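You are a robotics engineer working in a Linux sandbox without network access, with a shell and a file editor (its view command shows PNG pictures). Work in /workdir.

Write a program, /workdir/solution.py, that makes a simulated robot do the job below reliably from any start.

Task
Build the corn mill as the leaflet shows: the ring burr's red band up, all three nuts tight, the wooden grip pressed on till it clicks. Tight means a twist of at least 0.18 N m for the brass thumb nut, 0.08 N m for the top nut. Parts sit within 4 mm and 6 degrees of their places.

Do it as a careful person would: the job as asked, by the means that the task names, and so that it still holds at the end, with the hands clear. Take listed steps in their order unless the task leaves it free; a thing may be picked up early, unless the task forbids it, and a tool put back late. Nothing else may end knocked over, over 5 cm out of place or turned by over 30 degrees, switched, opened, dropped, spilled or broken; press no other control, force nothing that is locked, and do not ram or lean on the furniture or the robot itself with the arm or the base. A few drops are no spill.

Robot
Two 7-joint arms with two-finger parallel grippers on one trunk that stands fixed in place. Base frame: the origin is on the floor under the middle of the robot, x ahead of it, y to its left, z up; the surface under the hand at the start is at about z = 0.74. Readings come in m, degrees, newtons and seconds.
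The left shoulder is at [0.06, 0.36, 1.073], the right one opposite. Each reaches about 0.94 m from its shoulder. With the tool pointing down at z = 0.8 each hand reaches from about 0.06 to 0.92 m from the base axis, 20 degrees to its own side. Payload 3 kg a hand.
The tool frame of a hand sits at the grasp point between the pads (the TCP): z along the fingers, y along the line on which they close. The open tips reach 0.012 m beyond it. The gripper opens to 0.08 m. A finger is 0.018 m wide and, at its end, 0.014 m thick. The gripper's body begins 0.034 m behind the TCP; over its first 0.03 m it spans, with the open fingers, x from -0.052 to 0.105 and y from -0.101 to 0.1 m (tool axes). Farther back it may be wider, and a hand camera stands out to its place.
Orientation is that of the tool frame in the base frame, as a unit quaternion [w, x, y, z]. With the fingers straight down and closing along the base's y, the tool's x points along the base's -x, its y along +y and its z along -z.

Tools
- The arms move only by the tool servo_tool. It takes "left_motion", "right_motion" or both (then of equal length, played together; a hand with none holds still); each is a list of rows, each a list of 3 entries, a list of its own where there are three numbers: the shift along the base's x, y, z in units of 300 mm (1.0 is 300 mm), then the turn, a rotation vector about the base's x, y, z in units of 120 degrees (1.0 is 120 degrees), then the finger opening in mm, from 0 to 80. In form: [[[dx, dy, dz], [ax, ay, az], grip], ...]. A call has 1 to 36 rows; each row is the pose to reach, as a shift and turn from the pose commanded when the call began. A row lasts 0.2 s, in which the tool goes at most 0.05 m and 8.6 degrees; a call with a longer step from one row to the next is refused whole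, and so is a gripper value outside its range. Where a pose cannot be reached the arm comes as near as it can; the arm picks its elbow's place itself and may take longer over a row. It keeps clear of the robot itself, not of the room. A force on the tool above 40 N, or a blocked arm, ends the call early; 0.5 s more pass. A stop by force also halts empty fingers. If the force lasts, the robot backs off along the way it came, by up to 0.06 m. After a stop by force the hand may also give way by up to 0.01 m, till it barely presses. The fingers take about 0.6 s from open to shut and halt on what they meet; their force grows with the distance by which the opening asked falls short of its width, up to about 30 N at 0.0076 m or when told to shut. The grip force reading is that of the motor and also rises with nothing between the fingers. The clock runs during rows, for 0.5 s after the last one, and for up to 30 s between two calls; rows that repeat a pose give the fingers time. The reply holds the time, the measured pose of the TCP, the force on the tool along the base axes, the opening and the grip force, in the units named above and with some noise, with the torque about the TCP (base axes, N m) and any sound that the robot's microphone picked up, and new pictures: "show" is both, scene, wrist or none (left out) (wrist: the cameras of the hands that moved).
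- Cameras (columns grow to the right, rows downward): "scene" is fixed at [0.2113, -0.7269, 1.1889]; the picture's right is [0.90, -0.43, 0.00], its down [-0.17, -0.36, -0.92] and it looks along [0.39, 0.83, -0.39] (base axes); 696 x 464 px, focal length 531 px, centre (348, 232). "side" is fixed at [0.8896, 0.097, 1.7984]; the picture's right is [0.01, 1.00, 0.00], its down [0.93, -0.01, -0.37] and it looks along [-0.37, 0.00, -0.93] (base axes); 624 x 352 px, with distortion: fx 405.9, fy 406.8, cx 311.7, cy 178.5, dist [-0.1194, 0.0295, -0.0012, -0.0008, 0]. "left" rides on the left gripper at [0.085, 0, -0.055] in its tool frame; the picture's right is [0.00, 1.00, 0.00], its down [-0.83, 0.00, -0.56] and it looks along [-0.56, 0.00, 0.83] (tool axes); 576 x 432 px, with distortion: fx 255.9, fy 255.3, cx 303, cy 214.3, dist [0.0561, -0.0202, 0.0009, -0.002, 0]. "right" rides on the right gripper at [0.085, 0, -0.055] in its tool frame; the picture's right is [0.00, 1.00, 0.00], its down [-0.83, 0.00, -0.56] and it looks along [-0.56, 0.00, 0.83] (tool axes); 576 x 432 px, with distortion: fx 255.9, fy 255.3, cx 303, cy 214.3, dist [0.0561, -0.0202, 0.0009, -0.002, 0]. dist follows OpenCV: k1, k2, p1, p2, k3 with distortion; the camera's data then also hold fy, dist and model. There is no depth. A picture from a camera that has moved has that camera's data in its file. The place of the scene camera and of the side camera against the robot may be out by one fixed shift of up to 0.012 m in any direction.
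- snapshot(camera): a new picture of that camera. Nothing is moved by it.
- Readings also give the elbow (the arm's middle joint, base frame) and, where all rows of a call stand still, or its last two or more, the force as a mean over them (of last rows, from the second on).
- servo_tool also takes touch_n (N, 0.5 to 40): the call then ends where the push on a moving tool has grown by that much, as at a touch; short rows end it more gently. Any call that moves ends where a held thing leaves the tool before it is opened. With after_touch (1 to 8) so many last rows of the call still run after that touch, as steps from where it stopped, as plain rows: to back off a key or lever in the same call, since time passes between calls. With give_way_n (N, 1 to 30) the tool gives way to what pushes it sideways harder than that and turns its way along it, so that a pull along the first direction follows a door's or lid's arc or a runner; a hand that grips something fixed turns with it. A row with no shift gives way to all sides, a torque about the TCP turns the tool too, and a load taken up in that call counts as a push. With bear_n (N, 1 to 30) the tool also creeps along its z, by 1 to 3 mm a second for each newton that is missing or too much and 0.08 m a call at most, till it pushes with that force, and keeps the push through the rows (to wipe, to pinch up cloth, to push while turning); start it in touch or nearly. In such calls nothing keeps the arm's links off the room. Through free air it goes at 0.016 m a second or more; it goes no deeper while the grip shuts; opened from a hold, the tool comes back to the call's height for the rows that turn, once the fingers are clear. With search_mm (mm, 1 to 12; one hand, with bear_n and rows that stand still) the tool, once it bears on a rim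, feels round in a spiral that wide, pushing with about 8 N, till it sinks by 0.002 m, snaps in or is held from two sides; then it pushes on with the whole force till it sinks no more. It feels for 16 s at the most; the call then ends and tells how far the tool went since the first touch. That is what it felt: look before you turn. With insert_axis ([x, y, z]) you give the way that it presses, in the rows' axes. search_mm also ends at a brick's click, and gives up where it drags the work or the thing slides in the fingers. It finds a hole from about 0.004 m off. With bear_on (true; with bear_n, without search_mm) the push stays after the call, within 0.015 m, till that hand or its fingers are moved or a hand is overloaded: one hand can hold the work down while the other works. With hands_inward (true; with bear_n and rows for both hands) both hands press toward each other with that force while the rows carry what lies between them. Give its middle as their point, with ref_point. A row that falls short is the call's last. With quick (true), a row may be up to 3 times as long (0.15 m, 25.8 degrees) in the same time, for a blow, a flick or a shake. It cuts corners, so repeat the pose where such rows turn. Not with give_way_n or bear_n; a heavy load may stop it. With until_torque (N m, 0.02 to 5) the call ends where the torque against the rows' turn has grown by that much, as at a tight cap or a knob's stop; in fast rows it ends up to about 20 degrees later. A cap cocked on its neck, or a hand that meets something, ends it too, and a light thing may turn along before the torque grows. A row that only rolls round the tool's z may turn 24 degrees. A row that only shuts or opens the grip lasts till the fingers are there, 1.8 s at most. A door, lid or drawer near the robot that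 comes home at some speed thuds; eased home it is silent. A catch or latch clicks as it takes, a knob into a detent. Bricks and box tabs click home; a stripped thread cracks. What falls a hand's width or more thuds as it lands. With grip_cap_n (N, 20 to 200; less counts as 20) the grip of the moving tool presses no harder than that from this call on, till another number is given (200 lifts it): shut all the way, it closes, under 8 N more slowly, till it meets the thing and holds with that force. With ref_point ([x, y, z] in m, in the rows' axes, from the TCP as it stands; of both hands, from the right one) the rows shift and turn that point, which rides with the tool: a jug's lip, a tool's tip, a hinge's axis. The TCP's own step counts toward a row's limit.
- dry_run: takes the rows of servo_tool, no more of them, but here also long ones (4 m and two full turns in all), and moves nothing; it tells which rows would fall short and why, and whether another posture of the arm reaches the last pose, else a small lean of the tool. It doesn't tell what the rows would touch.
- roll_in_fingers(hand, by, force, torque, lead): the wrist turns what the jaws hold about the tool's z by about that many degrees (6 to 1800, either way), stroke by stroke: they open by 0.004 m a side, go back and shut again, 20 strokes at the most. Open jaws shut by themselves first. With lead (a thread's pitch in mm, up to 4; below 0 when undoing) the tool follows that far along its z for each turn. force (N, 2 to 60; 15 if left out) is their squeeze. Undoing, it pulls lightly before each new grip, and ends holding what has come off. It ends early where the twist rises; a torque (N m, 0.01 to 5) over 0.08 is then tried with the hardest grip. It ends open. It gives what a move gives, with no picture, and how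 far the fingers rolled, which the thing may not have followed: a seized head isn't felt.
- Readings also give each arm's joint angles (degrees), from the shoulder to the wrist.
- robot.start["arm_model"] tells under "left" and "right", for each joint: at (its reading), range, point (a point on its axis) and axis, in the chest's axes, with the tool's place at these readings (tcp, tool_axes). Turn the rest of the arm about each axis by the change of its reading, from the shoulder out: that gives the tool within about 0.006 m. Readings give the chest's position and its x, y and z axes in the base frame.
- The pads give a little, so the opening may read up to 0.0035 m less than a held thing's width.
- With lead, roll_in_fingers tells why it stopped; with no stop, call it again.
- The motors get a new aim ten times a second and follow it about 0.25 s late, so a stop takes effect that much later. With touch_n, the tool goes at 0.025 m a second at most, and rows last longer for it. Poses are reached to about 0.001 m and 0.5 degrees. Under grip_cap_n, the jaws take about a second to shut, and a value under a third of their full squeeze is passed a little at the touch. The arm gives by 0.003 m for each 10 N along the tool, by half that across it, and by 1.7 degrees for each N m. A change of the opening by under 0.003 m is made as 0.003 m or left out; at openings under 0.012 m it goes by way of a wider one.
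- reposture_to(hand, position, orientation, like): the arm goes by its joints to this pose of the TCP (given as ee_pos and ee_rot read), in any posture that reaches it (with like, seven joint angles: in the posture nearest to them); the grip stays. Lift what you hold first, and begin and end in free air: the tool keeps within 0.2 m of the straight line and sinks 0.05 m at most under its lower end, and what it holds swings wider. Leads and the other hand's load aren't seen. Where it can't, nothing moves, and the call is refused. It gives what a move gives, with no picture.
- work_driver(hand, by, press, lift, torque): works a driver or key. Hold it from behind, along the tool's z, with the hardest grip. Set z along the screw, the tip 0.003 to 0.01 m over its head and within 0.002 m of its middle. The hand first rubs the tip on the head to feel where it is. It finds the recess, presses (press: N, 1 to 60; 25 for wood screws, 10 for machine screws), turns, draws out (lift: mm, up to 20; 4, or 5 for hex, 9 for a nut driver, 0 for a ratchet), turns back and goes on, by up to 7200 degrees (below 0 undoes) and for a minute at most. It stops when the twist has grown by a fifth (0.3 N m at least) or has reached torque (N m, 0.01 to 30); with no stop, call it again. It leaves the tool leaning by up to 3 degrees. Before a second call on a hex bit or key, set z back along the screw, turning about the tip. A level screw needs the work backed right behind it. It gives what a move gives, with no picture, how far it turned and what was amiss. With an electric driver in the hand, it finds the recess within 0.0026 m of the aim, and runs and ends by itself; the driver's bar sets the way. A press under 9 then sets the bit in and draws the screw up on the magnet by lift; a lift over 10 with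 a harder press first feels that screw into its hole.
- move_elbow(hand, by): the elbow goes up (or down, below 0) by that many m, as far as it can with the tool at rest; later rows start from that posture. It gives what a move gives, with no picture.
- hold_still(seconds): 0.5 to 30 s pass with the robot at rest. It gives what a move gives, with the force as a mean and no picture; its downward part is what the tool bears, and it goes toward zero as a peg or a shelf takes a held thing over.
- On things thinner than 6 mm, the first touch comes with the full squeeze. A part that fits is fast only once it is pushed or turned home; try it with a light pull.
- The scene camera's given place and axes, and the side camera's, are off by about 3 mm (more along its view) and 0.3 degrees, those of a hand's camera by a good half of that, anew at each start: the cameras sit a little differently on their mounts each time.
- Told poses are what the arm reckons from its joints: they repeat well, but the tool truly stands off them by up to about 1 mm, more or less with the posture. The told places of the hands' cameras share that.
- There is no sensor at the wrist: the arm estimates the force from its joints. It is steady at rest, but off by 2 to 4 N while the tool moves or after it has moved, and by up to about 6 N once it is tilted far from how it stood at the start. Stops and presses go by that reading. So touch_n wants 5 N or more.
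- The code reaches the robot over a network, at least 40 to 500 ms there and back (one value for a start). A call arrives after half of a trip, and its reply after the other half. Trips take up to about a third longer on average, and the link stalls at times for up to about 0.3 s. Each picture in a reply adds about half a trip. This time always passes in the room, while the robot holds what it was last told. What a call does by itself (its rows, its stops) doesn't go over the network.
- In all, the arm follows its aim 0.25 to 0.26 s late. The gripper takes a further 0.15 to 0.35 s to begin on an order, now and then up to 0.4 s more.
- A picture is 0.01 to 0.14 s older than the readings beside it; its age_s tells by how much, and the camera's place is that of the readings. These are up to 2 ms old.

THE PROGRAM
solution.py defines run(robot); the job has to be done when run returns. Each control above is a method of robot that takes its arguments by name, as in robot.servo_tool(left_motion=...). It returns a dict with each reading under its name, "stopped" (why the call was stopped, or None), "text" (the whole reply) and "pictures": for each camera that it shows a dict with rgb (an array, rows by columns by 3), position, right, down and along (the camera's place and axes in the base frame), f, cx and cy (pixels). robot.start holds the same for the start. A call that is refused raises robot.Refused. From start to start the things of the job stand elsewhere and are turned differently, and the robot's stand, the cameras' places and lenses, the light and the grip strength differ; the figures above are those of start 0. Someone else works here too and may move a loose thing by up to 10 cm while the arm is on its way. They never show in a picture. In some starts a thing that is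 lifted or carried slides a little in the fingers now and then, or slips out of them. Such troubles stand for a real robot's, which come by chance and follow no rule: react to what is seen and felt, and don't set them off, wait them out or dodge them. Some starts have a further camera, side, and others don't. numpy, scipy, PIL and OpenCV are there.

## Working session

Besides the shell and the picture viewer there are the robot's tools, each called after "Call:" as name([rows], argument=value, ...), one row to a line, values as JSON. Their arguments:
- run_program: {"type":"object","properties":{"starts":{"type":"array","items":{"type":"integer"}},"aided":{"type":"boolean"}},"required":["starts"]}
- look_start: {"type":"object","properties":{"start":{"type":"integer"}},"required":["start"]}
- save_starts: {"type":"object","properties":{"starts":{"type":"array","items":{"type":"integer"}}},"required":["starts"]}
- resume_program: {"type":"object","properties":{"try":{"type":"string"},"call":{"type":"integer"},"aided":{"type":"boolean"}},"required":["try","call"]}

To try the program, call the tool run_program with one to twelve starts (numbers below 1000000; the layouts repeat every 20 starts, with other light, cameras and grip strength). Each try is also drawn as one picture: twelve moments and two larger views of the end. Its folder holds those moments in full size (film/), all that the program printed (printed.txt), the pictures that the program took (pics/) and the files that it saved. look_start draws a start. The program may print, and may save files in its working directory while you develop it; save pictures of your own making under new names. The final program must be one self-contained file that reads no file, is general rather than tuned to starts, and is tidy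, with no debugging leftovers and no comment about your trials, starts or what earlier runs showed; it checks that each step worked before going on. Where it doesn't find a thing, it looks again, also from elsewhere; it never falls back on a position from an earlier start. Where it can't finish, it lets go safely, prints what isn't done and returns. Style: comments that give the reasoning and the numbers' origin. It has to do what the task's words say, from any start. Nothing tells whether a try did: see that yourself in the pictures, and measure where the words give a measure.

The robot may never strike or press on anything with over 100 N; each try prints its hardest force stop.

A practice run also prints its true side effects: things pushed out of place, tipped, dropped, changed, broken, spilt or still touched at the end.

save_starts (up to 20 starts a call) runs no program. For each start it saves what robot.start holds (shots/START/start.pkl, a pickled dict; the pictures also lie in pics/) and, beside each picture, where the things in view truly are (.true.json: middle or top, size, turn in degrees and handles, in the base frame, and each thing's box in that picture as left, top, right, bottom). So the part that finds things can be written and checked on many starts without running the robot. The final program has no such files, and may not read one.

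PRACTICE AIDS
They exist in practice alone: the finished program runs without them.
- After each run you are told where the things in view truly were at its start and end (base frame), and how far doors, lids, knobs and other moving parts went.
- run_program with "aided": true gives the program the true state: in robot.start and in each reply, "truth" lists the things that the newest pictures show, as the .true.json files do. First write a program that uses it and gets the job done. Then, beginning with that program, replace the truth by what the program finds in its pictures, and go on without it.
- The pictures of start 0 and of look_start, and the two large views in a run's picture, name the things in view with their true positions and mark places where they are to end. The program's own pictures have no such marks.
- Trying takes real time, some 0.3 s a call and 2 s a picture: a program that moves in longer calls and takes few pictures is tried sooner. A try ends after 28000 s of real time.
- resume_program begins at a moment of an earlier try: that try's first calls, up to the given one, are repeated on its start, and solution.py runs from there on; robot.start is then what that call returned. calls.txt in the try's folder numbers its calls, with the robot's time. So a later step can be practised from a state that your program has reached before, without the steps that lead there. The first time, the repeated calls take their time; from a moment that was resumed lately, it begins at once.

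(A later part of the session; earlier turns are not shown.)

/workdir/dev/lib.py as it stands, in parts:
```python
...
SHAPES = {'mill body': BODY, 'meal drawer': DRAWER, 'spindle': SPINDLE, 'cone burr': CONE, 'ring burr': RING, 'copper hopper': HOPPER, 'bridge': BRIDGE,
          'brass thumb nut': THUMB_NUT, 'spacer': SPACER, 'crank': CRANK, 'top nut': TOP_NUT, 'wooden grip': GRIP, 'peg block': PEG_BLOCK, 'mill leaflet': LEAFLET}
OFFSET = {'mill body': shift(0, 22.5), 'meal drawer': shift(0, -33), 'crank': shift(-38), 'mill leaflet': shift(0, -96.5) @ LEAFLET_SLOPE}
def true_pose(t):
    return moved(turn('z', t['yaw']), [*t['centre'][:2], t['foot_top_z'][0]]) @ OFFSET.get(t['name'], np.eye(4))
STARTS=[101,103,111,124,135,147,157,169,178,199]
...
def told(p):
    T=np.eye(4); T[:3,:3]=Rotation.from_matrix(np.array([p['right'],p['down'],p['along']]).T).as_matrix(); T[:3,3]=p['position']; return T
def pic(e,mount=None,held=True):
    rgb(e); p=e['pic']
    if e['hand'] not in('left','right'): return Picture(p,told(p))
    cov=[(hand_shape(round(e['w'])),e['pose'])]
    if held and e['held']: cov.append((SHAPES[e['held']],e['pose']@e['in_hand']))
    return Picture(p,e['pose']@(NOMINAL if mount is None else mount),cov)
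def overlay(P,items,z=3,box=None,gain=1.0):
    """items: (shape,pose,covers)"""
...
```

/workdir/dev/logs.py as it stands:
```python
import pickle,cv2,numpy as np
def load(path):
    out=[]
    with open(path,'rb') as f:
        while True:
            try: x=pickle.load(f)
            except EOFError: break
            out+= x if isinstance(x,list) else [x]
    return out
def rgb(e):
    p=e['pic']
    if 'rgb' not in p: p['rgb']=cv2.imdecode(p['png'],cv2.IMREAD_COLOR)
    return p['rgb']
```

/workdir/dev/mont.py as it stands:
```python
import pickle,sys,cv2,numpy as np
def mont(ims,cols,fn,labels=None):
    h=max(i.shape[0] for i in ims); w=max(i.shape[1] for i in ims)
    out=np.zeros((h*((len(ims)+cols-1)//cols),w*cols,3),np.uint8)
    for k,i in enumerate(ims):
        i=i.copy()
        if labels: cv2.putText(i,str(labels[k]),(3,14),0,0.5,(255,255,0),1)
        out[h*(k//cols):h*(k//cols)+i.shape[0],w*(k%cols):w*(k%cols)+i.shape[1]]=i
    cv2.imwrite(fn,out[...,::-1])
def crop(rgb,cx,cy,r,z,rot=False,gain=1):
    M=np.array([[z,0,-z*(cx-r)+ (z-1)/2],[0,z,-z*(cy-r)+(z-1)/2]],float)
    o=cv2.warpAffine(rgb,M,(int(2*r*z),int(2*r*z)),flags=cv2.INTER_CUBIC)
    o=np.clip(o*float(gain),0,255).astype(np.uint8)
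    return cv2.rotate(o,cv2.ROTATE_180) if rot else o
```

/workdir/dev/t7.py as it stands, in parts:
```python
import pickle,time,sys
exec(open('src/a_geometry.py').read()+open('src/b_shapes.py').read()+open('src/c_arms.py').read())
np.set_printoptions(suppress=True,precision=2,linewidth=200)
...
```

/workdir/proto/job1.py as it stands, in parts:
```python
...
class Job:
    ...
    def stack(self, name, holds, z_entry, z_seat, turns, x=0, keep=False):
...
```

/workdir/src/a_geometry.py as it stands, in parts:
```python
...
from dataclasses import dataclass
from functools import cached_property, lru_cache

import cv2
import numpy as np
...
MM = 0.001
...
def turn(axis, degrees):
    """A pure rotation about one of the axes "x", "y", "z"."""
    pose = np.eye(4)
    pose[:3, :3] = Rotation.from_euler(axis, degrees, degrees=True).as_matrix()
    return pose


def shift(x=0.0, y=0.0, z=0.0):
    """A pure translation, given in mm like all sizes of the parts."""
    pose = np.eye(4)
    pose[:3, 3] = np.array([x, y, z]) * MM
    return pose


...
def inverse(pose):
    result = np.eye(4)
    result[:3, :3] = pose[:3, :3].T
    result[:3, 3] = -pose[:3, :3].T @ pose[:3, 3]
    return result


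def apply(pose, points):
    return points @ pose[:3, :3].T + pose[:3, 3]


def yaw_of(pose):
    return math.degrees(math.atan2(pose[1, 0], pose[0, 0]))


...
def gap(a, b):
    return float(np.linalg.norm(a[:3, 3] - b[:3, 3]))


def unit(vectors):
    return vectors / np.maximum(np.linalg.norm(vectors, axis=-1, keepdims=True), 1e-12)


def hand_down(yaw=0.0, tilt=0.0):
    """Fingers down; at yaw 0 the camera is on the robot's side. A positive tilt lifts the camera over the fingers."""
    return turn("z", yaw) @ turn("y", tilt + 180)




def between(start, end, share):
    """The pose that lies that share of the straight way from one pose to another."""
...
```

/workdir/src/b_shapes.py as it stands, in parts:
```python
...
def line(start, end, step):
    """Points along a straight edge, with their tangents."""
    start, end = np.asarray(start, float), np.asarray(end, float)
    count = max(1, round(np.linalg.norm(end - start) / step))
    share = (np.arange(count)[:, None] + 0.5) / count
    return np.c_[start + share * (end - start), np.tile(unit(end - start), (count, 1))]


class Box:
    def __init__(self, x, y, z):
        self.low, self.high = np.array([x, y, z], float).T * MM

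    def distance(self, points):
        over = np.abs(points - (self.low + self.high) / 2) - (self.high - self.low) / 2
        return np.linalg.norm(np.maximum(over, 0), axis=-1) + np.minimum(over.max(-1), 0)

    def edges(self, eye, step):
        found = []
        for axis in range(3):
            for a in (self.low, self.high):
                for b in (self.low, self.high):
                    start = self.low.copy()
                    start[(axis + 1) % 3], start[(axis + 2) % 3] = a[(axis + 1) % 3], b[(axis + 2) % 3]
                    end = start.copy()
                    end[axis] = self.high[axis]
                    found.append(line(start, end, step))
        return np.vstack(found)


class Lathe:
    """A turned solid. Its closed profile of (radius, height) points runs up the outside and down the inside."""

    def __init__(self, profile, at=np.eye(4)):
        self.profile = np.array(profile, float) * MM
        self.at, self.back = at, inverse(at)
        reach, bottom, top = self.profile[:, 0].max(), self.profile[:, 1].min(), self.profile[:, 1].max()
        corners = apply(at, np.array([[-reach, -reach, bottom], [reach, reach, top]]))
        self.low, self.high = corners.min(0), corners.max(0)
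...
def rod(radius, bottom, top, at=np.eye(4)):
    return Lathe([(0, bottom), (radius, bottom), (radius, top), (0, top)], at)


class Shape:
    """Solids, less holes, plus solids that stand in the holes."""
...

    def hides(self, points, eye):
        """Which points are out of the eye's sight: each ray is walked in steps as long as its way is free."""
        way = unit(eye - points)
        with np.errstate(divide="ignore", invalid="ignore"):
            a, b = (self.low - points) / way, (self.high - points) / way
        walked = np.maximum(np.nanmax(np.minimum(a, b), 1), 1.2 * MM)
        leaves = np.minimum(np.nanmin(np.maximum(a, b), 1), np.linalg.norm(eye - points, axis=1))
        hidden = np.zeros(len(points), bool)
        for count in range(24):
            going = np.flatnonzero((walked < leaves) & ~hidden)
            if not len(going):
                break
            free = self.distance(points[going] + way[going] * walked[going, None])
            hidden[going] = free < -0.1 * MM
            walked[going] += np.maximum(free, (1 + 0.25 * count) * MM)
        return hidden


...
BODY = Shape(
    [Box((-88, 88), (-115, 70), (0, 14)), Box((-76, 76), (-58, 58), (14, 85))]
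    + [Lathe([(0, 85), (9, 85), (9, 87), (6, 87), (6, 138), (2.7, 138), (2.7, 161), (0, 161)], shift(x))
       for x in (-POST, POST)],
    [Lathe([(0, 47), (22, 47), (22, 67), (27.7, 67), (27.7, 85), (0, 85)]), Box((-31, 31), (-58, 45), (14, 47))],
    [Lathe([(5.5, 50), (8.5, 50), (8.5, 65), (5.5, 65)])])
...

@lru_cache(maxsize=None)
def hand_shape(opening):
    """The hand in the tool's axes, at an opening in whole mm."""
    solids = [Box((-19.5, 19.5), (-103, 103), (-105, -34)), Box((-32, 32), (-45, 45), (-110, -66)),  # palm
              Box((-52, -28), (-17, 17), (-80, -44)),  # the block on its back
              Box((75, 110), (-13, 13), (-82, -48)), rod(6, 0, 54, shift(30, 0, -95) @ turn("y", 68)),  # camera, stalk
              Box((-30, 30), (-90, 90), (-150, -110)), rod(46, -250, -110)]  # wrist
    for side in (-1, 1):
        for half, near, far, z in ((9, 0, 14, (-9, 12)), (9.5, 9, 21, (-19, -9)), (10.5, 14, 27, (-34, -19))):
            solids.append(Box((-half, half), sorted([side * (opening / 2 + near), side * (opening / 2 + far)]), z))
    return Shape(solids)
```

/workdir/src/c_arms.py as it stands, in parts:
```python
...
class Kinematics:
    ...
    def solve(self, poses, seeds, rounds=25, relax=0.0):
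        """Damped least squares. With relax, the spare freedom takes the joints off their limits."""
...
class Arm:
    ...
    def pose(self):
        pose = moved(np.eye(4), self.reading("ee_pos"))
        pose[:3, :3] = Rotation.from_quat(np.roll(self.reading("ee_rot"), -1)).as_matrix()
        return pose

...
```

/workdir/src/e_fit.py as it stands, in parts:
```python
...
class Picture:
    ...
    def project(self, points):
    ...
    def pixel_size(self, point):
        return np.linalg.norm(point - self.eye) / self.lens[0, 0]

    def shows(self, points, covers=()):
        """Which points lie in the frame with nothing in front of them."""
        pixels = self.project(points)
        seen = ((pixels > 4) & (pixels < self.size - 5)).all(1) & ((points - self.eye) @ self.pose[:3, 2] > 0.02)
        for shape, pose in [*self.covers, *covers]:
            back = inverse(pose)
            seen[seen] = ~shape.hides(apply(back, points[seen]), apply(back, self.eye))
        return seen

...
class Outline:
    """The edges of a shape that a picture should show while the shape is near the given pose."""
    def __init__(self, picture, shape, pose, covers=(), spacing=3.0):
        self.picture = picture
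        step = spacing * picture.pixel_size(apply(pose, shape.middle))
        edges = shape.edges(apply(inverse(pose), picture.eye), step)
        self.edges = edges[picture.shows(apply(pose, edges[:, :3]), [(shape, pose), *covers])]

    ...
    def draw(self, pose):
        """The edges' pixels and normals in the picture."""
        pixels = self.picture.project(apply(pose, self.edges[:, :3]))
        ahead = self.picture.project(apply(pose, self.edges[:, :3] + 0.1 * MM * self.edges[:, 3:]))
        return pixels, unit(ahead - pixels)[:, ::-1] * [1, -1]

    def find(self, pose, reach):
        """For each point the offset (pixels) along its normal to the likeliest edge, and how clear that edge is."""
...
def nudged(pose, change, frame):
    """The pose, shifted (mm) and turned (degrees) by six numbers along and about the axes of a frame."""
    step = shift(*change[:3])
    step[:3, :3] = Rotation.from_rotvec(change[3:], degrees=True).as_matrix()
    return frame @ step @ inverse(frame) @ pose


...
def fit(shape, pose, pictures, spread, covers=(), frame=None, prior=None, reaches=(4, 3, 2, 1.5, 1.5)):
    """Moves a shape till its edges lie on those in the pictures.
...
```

View /workdir/v/o.png

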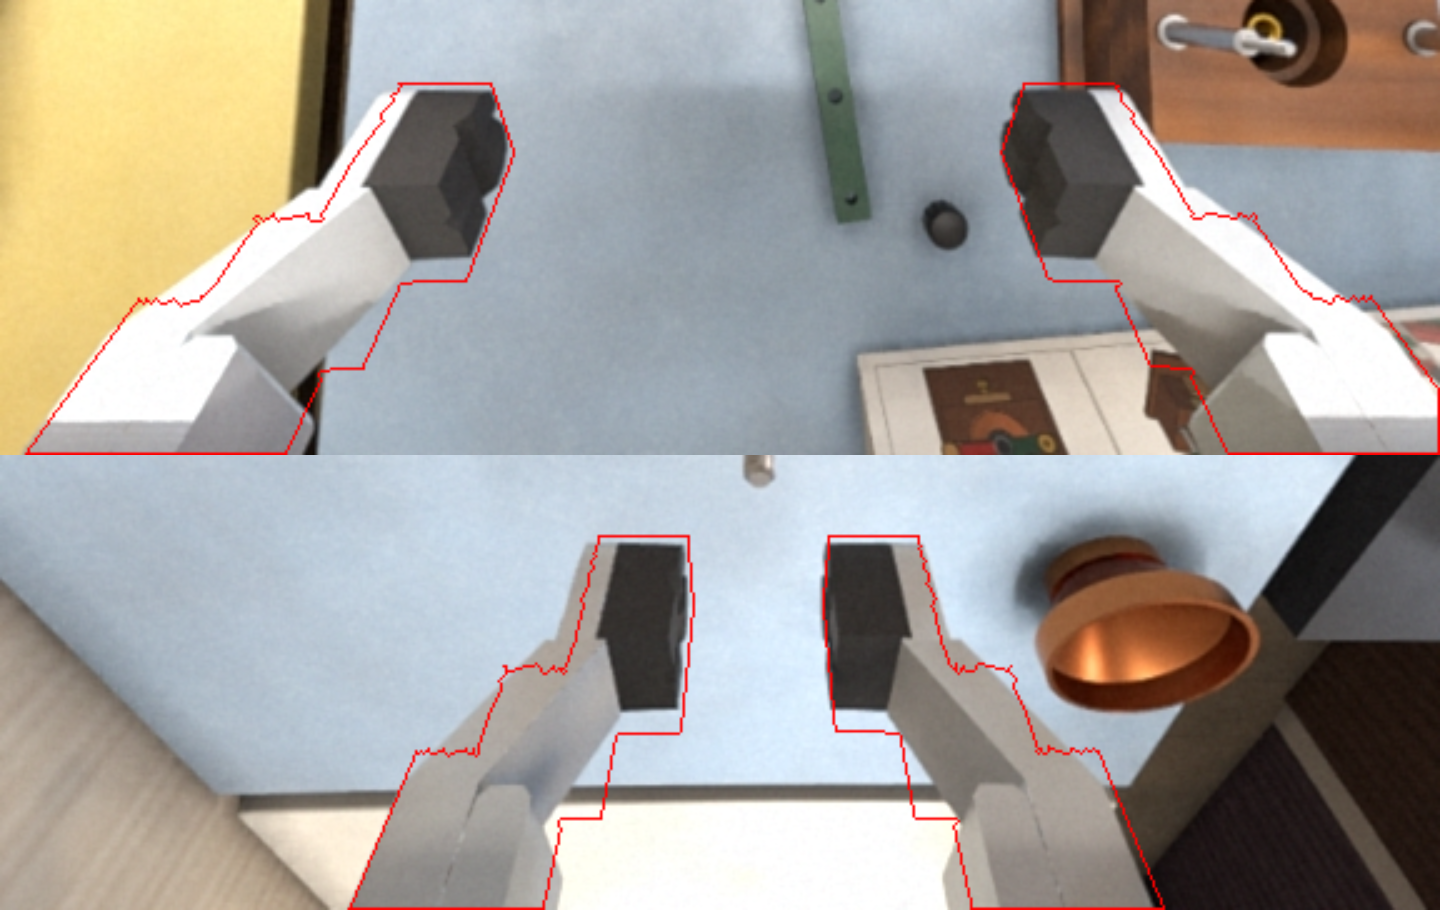

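```bash
cd /workdir && python3 - <<'E'
import re
s=open('src/b_shapes.py').read()
a=s.index('@lru_cache(maxsize=None)\ndef hand_shape')
s=s[:a]+'''@lru_cache(maxsize=None)
def finger_shape(opening):
    """Both fingers in the tool's axes, at an opening in whole mm. Behind its pad each finger slants outward."""
    return Shape(Box((-half, half), sorted([side * (opening / 2 + near), side * (opening / 2 + far)]), z)
                 for side in (-1, 1)
                 for half, near, far, z in ((9, 0, 14.5, (-6.5, 12)), (9, 9, 19.5, (-12, -6.5)),
                                            (9.5, 12, 23, (-18, -12)), (10.5, 13, 27, (-34, -18))))


@lru_cache(maxsize=None)
def hand_shape(opening):
    return Shape([Box((-19.5, 19.5), (-103, 103), (-105, -34)), Box((-32, 32), (-45, 45), (-110, -66)),  # palm
                  Box((-52, -28), (-17, 17), (-80, -44)),  # the block on its back
                  Box((75, 110), (-13, 13), (-82, -48)), rod(6, 0, 54, shift(30, 0, -95) @ turn("y", 68)),  # camera
                  Box((-30, 30), (-90, 90), (-150, -110)), rod(46, -250, -110),  # wrist
                  *finger_shape(opening).solids])
'''
s=s.replace('''    def hides(self, points, eye):
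        """Which points are out of the eye's sight: each ray is walked in steps as long as its way is free."""''','''    def hides(self, points, eye, margin):
        """Which rays to the eye come within `margin` of the shape. Each is walked in steps as long as it is free."""''')
s=s.replace("(self.low - points) / way, (self.high - points) / way","(self.low - margin - points) / way, (self.high + margin - points) / way")
s=s.replace("hidden[going] = free < -0.1 * MM","hidden[going] = free < margin")
s=s.replace("walked[going] += np.maximum(free, (1 + 0.25 * count) * MM)","walked[going] += np.maximum(free - margin, (1 + 0.25 * count) * MM)")
open('src/b_shapes.py','w').write(s)
s=open('src/e_fit.py').read()
s=s.replace('''        for shape, pose in [*self.covers, *covers]:
            back = inverse(pose)
            seen[seen] = ~shape.hides(apply(back, points[seen]), apply(back, self.eye))
''','''        for shape, pose in [*self.covers, *covers]:
            back = inverse(pose)
            seen[seen] = ~shape.hides(apply(back, points[seen]), apply(back, self.eye), 1 * MM)
''')
s=s.replace('''        edges = shape.edges(apply(inverse(pose), picture.eye), step)
        self.edges = edges[picture.shows(apply(pose, edges[:, :3]), [(shape, pose), *covers])]''','''        eye = apply(inverse(pose), picture.eye)
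        edges = shape.edges(eye, step)
        edges = edges[picture.shows(apply(pose, edges[:, :3]), covers)]
        self.edges = edges[~shape.hides(edges[:, :3], eye, -0.1 * MM)]''')
open('src/e_fit.py','w').write(s)
s=open('dev/lib.py').read().replace("cov=[(hand_shape(","cov=[(finger_shape(")
open('dev/lib.py','w').write(s)
E
cat > /tmp/a.py <<'E'
import sys; sys.path.insert(0,'dev')
from lib import *
import time
L=load('runs/009_start101/log.pkl'); ims=[]
for i in (2,23,16,31):
    e=L[i]; P=pic(e); t=[t for t in e['truth'] if t['name']=='mill body'][0]
    T=true_pose(t); t0=time.time(); f=fit(BODY,T,[P],(5,5,3,0,0,3),reaches=(6,4,3,2,1.5,1.5)); print(i,(f.pose[:3,3]-T[:3,3])/MM,yaw_of(f.pose)-yaw_of(T),f.support,f.points,time.time()-t0)
    ims.append(overlay(P,[(BODY,f.pose,[])],800))
mont(ims,2,'v/o.png')
E
python3 /tmp/a.py
```

```text
2 [-1.57 -2.45 -1.29] -0.050361021577245424 0.7465129323281731 667 0.19580507278442383
23 [ 1.62 -0.15 -0.46] 0.08799657884739531 0.6459785859978321 1090 0.2871406078338623
16 [0.79 1.15 0.2 ] 0.18298197897520652 0.5405272244934908 908 0.30553627014160156
31 [-0.42 -1.06 -1.27] -0.015927836201782952 0.7149936383878241 627 0.22681069374084473
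```

View /workdir/v/o.png

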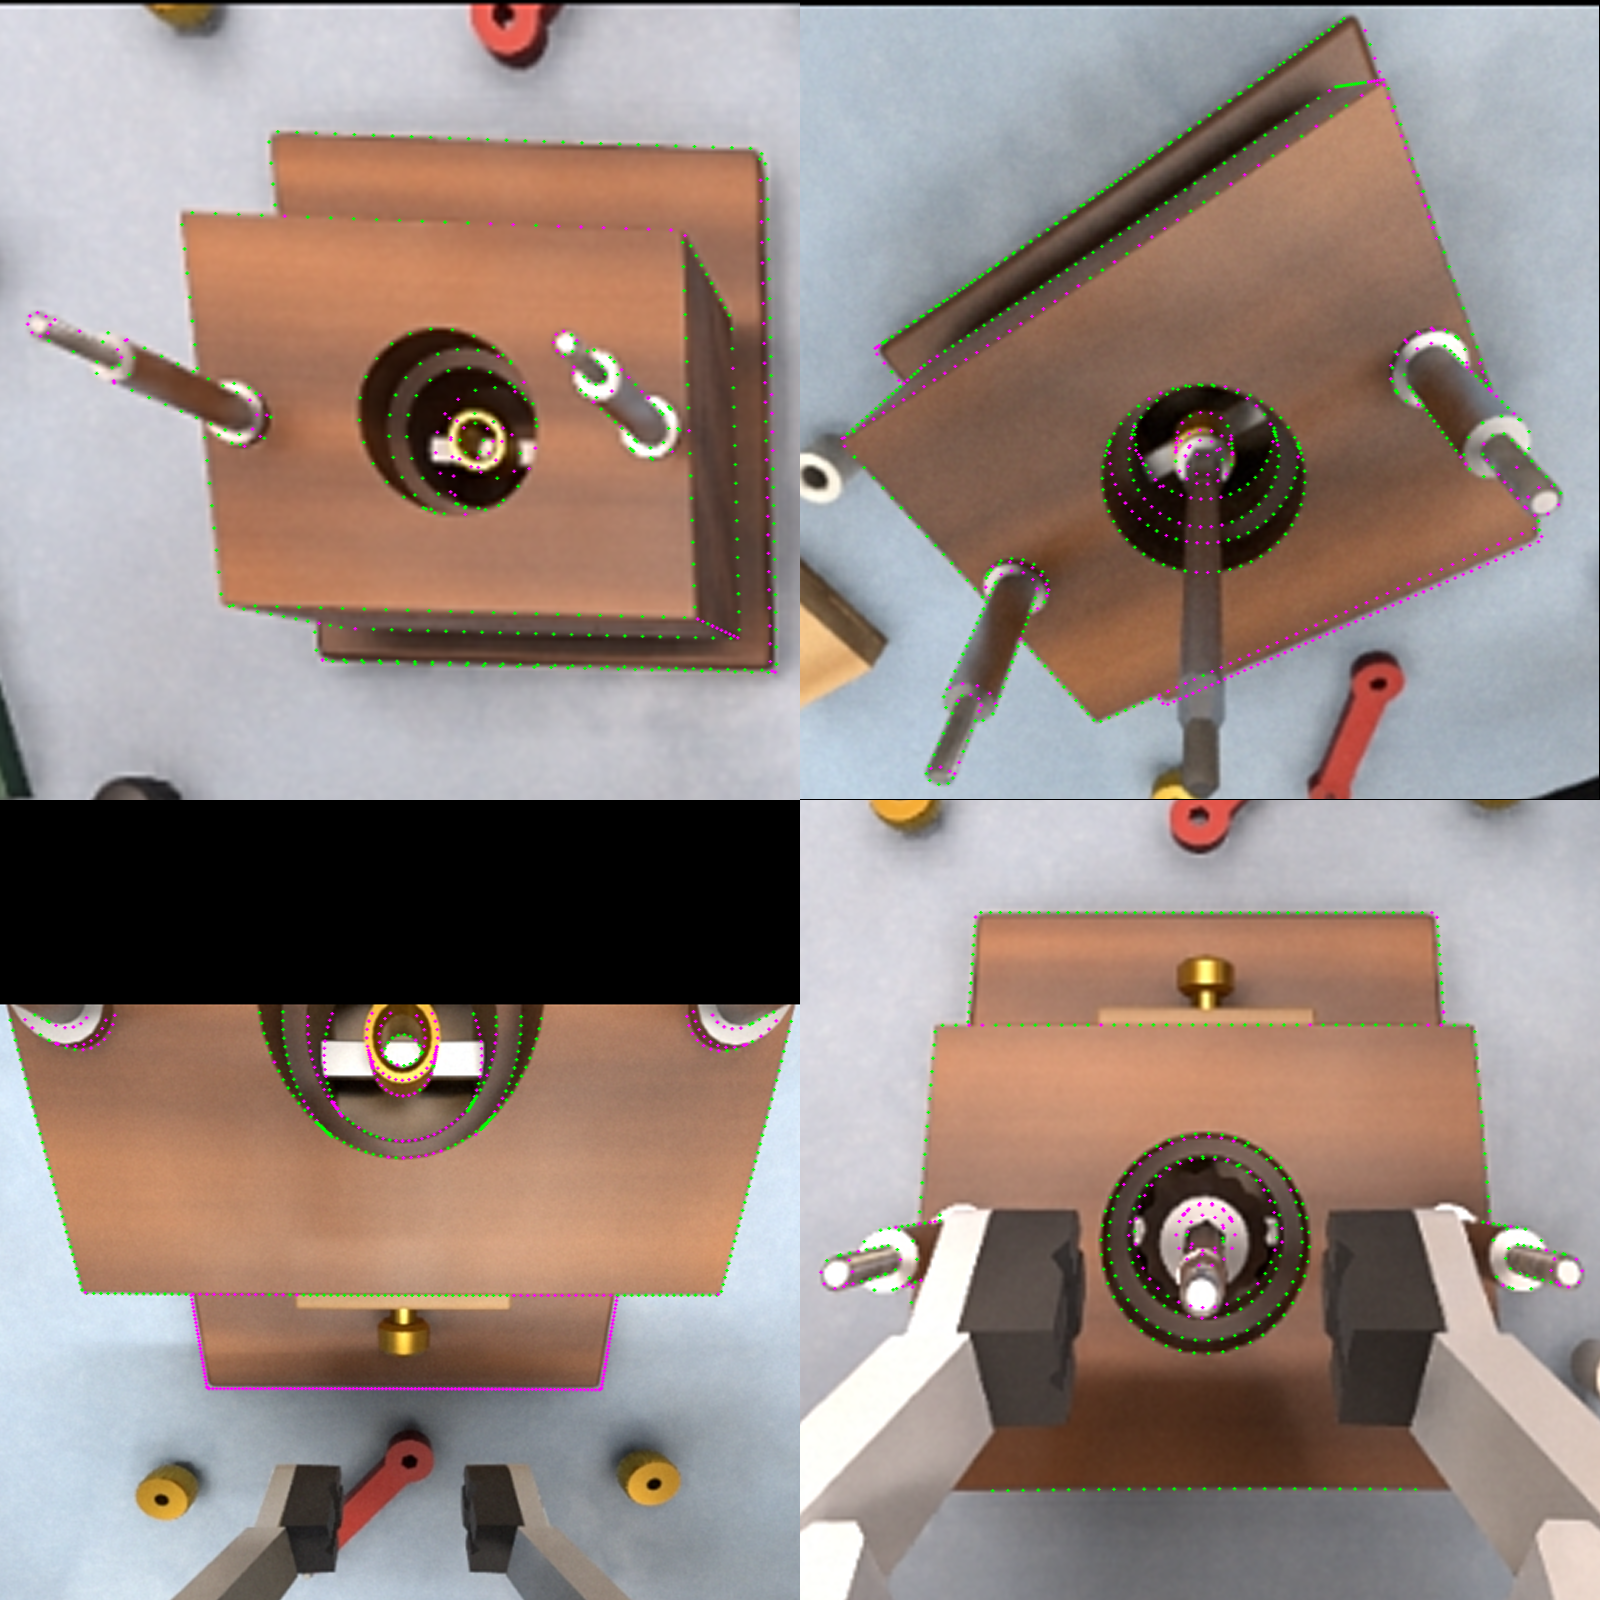

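```bash
cd /workdir && python3 - <<'E'
s=open('src/b_shapes.py').read()
a=s.index('class Box:'); b=s.index('class Lathe:')
s=s[:a]+'''class Box:
    def __init__(self, x, y, z, rounding=0.0):
        self.low, self.high = np.array([x, y, z], float).T * MM
        self.rounding = rounding * MM
        self.centre, self.core = (self.low + self.high) / 2, (self.high - self.low) / 2 - self.rounding

    def distance(self, points):
        over = np.abs(points - self.centre) - self.core
        return np.linalg.norm(np.maximum(over, 0), axis=-1) + np.minimum(over.max(-1), 0) - self.rounding

    def edges(self, eye, step):
        found = []
        for axis, first, second in product(range(3), (-1, 1), (-1, 1)):
            along, a, b = np.roll(np.eye(3), -axis, 0) * [[1], [first], [second]]
            middle = self.centre + (a + b) * self.core
            toward_a, toward_b = (eye - middle) @ a, (eye - middle) @ b
            # A rounded edge shows where the line of sight grazes it, or else halfway round.
            middle += self.rounding * unit(abs(toward_b) * a + abs(toward_a) * b if toward_a * toward_b < 0 else a + b)
            found.append(line(middle - along * self.core, middle + along * self.core, step))
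        return np.vstack(found)


'''+s[b:]
open('src/b_shapes.py','w').write(s)
s=open('src/a_geometry.py').read()
s=s.replace("from functools import cached_property, lru_cache\n","from functools import cached_property, lru_cache\nfrom itertools import product\n").replace("tilt + 180)\n\n\n\n\n","tilt + 180)\n\n\n")
open('src/a_geometry.py','w').write(s)
s=open('src/e_fit.py').read()
s=s.replace('''        edges = edges[picture.shows(apply(pose, edges[:, :3]), covers)]
''','''        # Edges that point away from the camera are thinned out, so that each pixel of an edge counts alike.
        ends = picture.project(apply(pose, np.stack([edges[:, :3], edges[:, :3] + step * edges[:, 3:]])))
        lengths = np.minimum(np.linalg.norm(ends[1] - ends[0], axis=1) / spacing, 1)
        edges = edges[np.diff(np.floor(np.cumsum(lengths)), prepend=0) > 0]
        edges = edges[picture.shows(apply(pose, edges[:, :3]), covers)]
''')
s=s.replace("step = spacing * picture.pixel_size(apply(pose, shape.middle))","step = 0.7 * spacing * picture.pixel_size(apply(pose, shape.middle))")
open('src/e_fit.py','w').write(s)
E
cat > dev/refine.py <<'E'
from lib import *
from scipy.spatial import cKDTree
_L={}
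def logs(extra=()):
    for s in STARTS:
        if s not in _L: _L[s]=load('/workdir/runs/009_start%d/log.pkl'%s)
        for i,e in enumerate(_L[s]):
            if e['pic'] and e['hand'] in('left','right'): yield s,i,e
MOUNTS=pickle.load(open('/workdir/dev/mounts.pkl','rb')) if os.path.exists('/workdir/dev/mounts.pkl') else {}
def getpic(s,e,held=True):
    P=pic(e,MOUNTS.get((s,e['hand'])),held); del e['pic']['rgb']; return P
def others(e,t): return [(SHAPES[x['name']],true_pose(x)) for x in e['truth'] if x is not t and x['name'] in SHAPES and x['name']!=e['held'] and np.linalg.norm(np.array(x['centre'])-t['centre'])<0.2]
def samples(name,maxd=0.25,n=60,tags=None,fitted=False,seed=0):
    out=[]
    for s,i,e in logs():
        if tags and e['tag'] not in tags: continue
        for t in e['truth']:
            if t['name']!=name or t['tilt']>4 or 'box' not in t: continue
            T=true_pose(t); held=e['held']==name and gap(T,e['pose']@e['in_hand'])<0.01
            if held and e['tag'] not in('lifted','over'): continue
            if not held and T[2,3]>0.75 and not fitted: continue
            if np.linalg.norm(np.array(t['centre'])-e['pic']['position'])>maxd: continue
            b=t['box']
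            if name not in('mill body','mill leaflet') and (b[0]<5 or b[1]<5 or b[2]>570): continue
            out.append((s,i,e,t,held))
    np.random.default_rng(seed).shuffle(out); return out[:n]
def refine(make,par,data,rounds=3,fixed=(),sig=1.5,spread=(1.2,1.2,1.2,0.3,0.3,1)):
    par=dict(par); names=[k for k in par if k not in fixed]; p0=np.array([par[k] for k in names],float); poses={}
    for r in range(rounds):
        sh=make(**par); pert=[make(**{**par,k:par[k]+0.1}) for k in names]
        H=np.eye(len(names))/sig**2; g=(p0-[par[k] for k in names])/sig**2; sup=[]
        for s,i,e,t,held in data:
            P=getpic(s,e,not held); T0=true_pose(t); cov=others(e,t); sp=np.array(spread,float)
            if held: sp[3:5]=2
            f=fit(sh,poses.get((s,i,id(t)),T0),[P],sp,cov,prior=T0,reaches=(6,4,3,2,1.5) if r==0 else (2,1.5))
            if f.points<15 or f.support<0.25: continue
            T=poses[s,i,id(t)]=f.pose; sup.append(f.support)
            o=Outline(P,sh,T,cov); px,nm=o.draw(T); off,cl=o.find(T,2.5 if r<rounds-1 else 1.5)
            eye=apply(inverse(T),P.eye); Jp=np.array([((o.draw(nudged(T,0.05*np.eye(6)[a],T))[0]-px)*nm).sum(1)/0.05 for a in range(6)]).T
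            def near(q):
                E=np.vstack([x.edges(eye,0.7*MM) for x in q.solids+q.holes+q.inserts]); j=cKDTree(E*[1,1,1,.003,.003,.003]).query(o.edges*[1,1,1,.003,.003,.003])[1]
                d=E[j,:3]-o.edges[:,:3]; return d-E[j,3:]*(d*E[j,3:]).sum(1)[:,None]
            d0=near(sh)
            Jq=np.array([((P.project(apply(T,o.edges[:,:3]+near(q)-d0))-px)*nm).sum(1)/0.1 for q in pert]).T
            Jq[np.abs(Jq)<0.06/(P.pixel_size(T[:3,3])/MM)]=0
            w=cl/(1+(off/1.0)**2)**2/4
            dv=inverse(T0)@T; ch=np.r_[dv[:3,3]/MM,Rotation.from_matrix(dv[:3,:3]).as_rotvec(degrees=True)]
            A=(Jp.T*w)@Jp+np.diag(sp**-2); B=(Jp.T*w)@Jq; ga=(Jp.T*w)@off-ch/sp**2
            H+=(Jq.T*w)@Jq-B.T@np.linalg.solve(A,B); g+=(Jq.T*w)@off-B.T@np.linalg.solve(A,ga)
        d=np.linalg.solve(H,g)*(1.4 if r<rounds-1 else 1); sd=np.sqrt(np.diag(np.linalg.inv(H)))
        for k,x in zip(names,d): par[k]+=float(x)
        print('n',len(sup),'support %.3f'%np.mean(sup),' '.join('%s=%.2f'%(k,par[k])+('(%.2f)'%x if r==rounds-1 else '') for k,x in zip(names,sd)),flush=True)
    return par,poses
def show(sh,data,poses,fn,n=6,size=500,cols=3):
    ims=[]
    for s,i,e,t,held in data:
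        if (s,i,id(t)) in poses and len(ims)<n: ims.append(overlay(getpic(s,e,not held),[(sh,poses[s,i,id(t)],others(e,t))],size))
    mont(ims,cols,fn)
E
cat > /tmp/a.py <<'E'
import sys; sys.path.insert(0,'dev')
from refine import *
def make(bx,bf,bb,bz,br,kx,ky,kz,post,wr,wz,pr,pz,tr,tz,R,r,step,floor,ri,ro,bush,ox):
    return Shape([Box((-bx, bx), (-bf, bb), (0, bz),br), Box((-kx, kx), (-ky, ky), (bz, kz))]
    + [Lathe([(0, kz), (wr, kz), (wr, wz), (pr, wz), (pr, pz), (tr, pz), (tr, tz), (0, tz)], shift(x)) for x in (-post, post)],
    [Lathe([(0, floor), (r, floor), (r, step), (R, step), (R, kz), (0, kz)]), Box((-ox, ox), (-ky, 45), (bz, floor))],
    [Lathe([(ri, 50), (ro, 50), (ro, bush), (ri, bush)])])
par=dict(bx=88,bf=115,bb=70,bz=14,br=2,kx=76,ky=58,kz=85,post=64,wr=9,wz=87,pr=6,pz=138,tr=2.7,tz=161,R=27.7,r=22,step=67,floor=47,ri=5.5,ro=8.5,bush=65,ox=31)
d=samples('mill body',0.42,50,('over','after','survey','released','front'))
d=[x for x in d]
par,poses=refine(make,par,d,3,fixed=('bx','bb','tz'))
show(make(**par),d,poses,'v/o.png',4,800,2)
E
time python3 /tmp/a.py; grep -h "LOOK.*after spindle" runs/009_start1*/notes.txt | awk '{print $3,$4,$5,$0}' | grep -o "in body.*tilt [0-9]*" | head -0; for s in 101 103 111 124 147 157 199; do grep -h "after spindle\|after crank\|===== crank" runs/009_start$s/notes.txt | tail -7 | head -5| grep -o "after [a-z]*\|in body.*tilt [0-9]*\|=====" | tr '\n' ' '; echo; done
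```

```text
n 0 support nan bf=115.00 bz=14.00 br=2.00 kx=76.00 ky=58.00 kz=85.00 post=64.00 wr=9.00 wz=87.00 pr=6.00 pz=138.00 tr=2.70 R=27.70 r=22.00 step=67.00 floor=47.00 ri=5.50 ro=8.50 bush=65.00 ox=31.00
n 0 support nan bf=115.00 bz=14.00 br=2.00 kx=76.00 ky=58.00 kz=85.00 post=64.00 wr=9.00 wz=87.00 pr=6.00 pz=138.00 tr=2.70 R=27.70 r=22.00 step=67.00 floor=47.00 ri=5.50 ro=8.50 bush=65.00 ox=31.00
n 0 support nan bf=115.00(1.50) bz=14.00(1.50) br=2.00(1.50) kx=76.00(1.50) ky=58.00(1.50) kz=85.00(1.50) post=64.00(1.50) wr=9.00(1.50) wz=87.00(1.50) pr=6.00(1.50) pz=138.00(1.50) tr=2.70(1.50) R=27.70(1.50) r=22.00(1.50) step=67.00(1.50) floor=47.00(1.50) ri=5.50(1.50) ro=8.50(1.50) bush=65.00(1.50) ox=31.00(1.50)
after spindle in body [-0.4  0.5 50. ] yaw 60 tilt 0 after spindle in body [-0.4  0.5 50. ] yaw 60 tilt 0 ===== after crank in body [  1.6   1.2 157. ] yaw 0 tilt 9 after spindle in body [-0.4  0.5 50. ] yaw 60 tilt 0 
after spindle in body [-0.3 -0.4 50. ] yaw -180 tilt 0 after spindle in body [-0.3 -0.4 50. ] yaw -180 tilt 0 after spindle in body [-0.3 -0.4 50. ] yaw -180 tilt 0 after spindle in body [-0.3 -0.4 50. ] yaw -180 tilt 0 after spindle in body [-0.3 -0.4 50. ] yaw -180 tilt 0 
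after spindle in body [-0.1  0.1 50. ] yaw -1 tilt 0 after spindle in body [-0.1  0.1 50. ] yaw -1 tilt 0 after spindle in body [ 0.9  0.3 50. ] yaw -0 tilt 0 after spindle in body [ 0.9  0.3 50. ] yaw -0 tilt 0 after spindle in body [-0.1  0.1 50. ] yaw -0 tilt 0 
after spindle in body [-1.   0.5 50. ] yaw -60 tilt 0 after spindle in body [-1.   0.5 50. ] yaw -60 tilt 0 ===== after crank in body [  2.2   0.1 157. ] yaw 0 tilt 9 after spindle in body [-0.   0.6 50. ] yaw -60 tilt 0 
after spindle in body [ 0.4 -0.5 50. ] yaw -62 tilt 0 after spindle in body [ 0.4 -0.5 50. ] yaw -62 tilt 0 after spindle in body [ 0.4 -0.5 50. ] yaw -62 tilt 0 after spindle in body [ 0.4 -0.5 50. ] yaw -62 tilt 0 after spindle in body [ 0.4  0.5 50. ] yaw -62 tilt 0 
after spindle in body [ 0.2  0.5 50. ] yaw -62 tilt 0 after spindle in body [ 0.2  0.5 50. ] yaw -62 tilt 0 after spindle in body [ 0.2  0.5 50. ] yaw -62 tilt 0 after spindle in body [ 0.2  0.5 50. ] yaw -62 tilt 0 after spindle in body [ 0.2  0.5 50. ] yaw -61 tilt 0 
after spindle in body [-0.5  0.3 50. ] yaw -59 tilt 0 after spindle in body [-0.5  0.3 50. ] yaw -59 tilt 0 ===== after crank in body [  1.8   0.6 157. ] yaw 0 tilt 9 after spindle in body [-0.5  0.3 50. ] yaw -59 tilt 0 
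numpy/_core/fromnumeric.py:3860: RuntimeWarning: Mean of empty slice.
  return _methods._mean(a, axis=axis, dtype=dtype,
numpy/_core/_methods.py:144: RuntimeWarning: invalid value encountered in scalar divide
  ret = ret.dtype.type(ret / rcount)
Traceback (most recent call last):
  File "/tmp/a.py", line 12, in <module>
    show(make(**par),d,poses,'v/o.png',4,800,2)
    ~~~~^^^^^^^^^^^^^^^^^^^^^^^^^^^^^^^^^^^^^^^
  File "/workdir/dev/refine.py", line 58, in show
    mont(ims,cols,fn)
    ~~~~^^^^^^^^^^^^^
  File "/workdir/dev/mont.py", line 3, in mont
    h=max(i.shape[0] for i in ims); w=max(i.shape[1] for i in ims)
ValueError: max() iterable argument is empty

real	0m10.434s
user	0m1.815s
sys	0m8.614s
```

View /workdir/v/o.png

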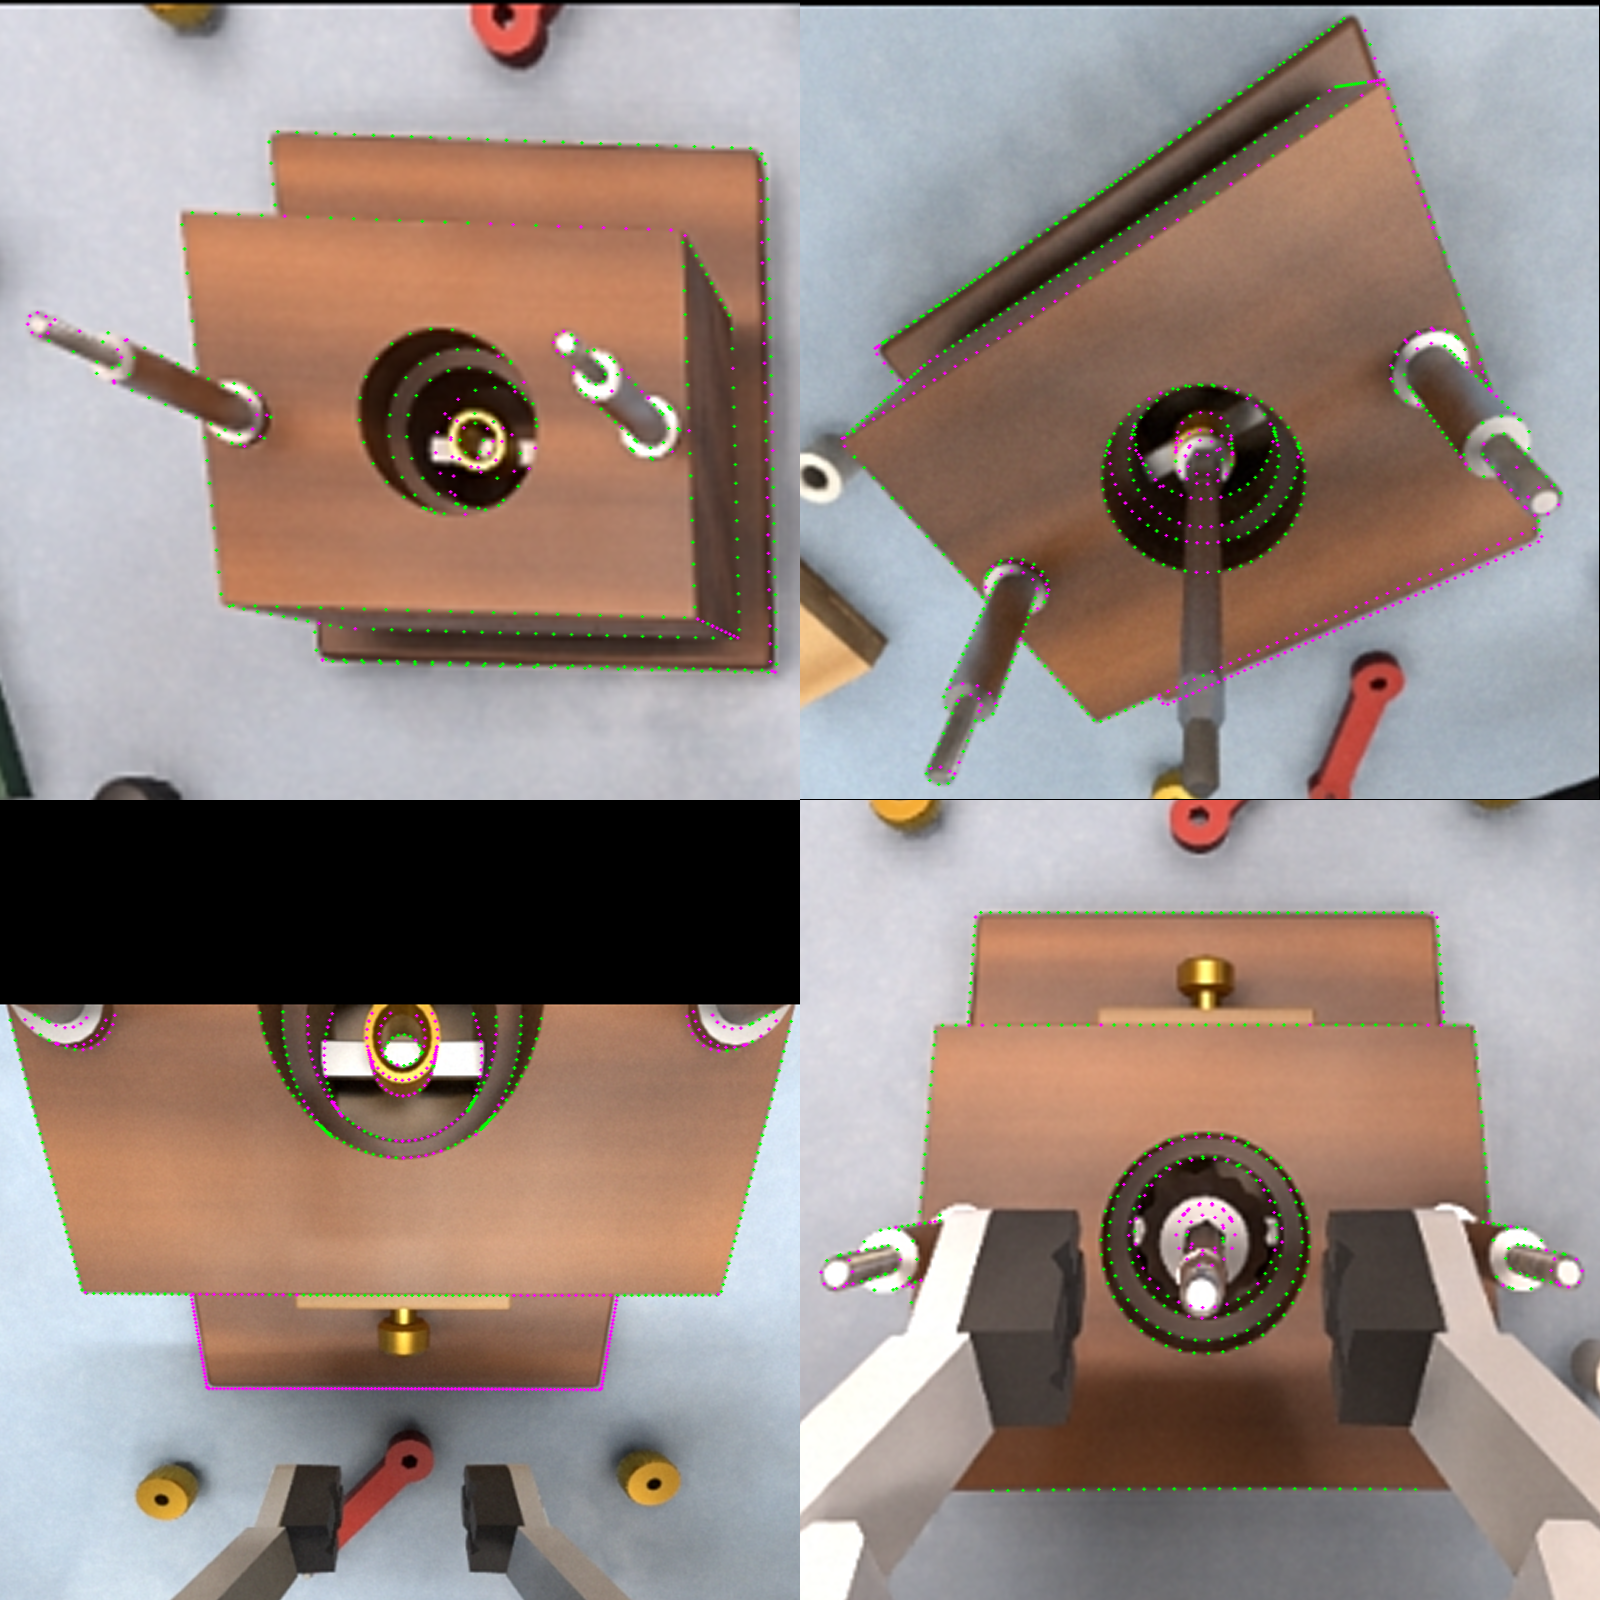

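```bash
cd /workdir && python3 - <<'E'
s=open('dev/refine.py').read()
s=s.replace(" or 'box' not in t: continue",": continue")
s=s.replace("""            b=t['box']
            if name not in('mill body','mill leaflet') and (b[0]<5 or b[1]<5 or b[2]>570): continue
""","""            c=(np.array(t['centre'])-e['pic']['position'])@told(e['pic'])[:3,:3]
            if abs(c[0])>0.9*c[2] or abs(c[1])>0.7*c[2]: continue
""")
open('dev/refine.py','w').write(s)
E
export OMP_NUM_THREADS=1 OPENBLAS_NUM_THREADS=1; time python3 /tmp/a.py
```

```text
n 50 support 0.730 bf=115.01 bz=12.77 br=1.14 kx=76.01 ky=57.86 kz=84.73 post=64.14 wr=8.93 wz=87.22 pr=5.88 pz=137.27 tr=2.77 R=27.73 r=22.15 step=66.70 floor=46.81 ri=5.32 ro=8.95 bush=63.98 ox=31.25
n 50 support 0.750 bf=115.06 bz=12.32 br=0.66 kx=76.03 ky=57.87 kz=84.60 post=64.24 wr=8.90 wz=87.76 pr=5.89 pz=137.15 tr=2.83 R=27.76 r=22.26 step=66.50 floor=46.44 ri=5.27 ro=8.99 bush=63.91 ox=31.26
n 50 support 0.751 bf=115.06(0.10) bz=12.19(0.29) br=0.53(0.29) kx=76.03(0.06) ky=57.88(0.05) kz=84.56(0.17) post=64.24(0.07) wr=8.91(0.04) wz=87.66(0.20) pr=5.88(0.05) pz=137.11(0.30) tr=2.85(0.06) R=27.76(0.03) r=22.28(0.04) step=66.42(0.22) floor=46.36(0.36) ri=5.26(0.06) ro=8.99(0.04) bush=63.98(0.32) ox=31.29(0.30)
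real	1m23.918s
user	1m19.663s
sys	0m4.286s
```

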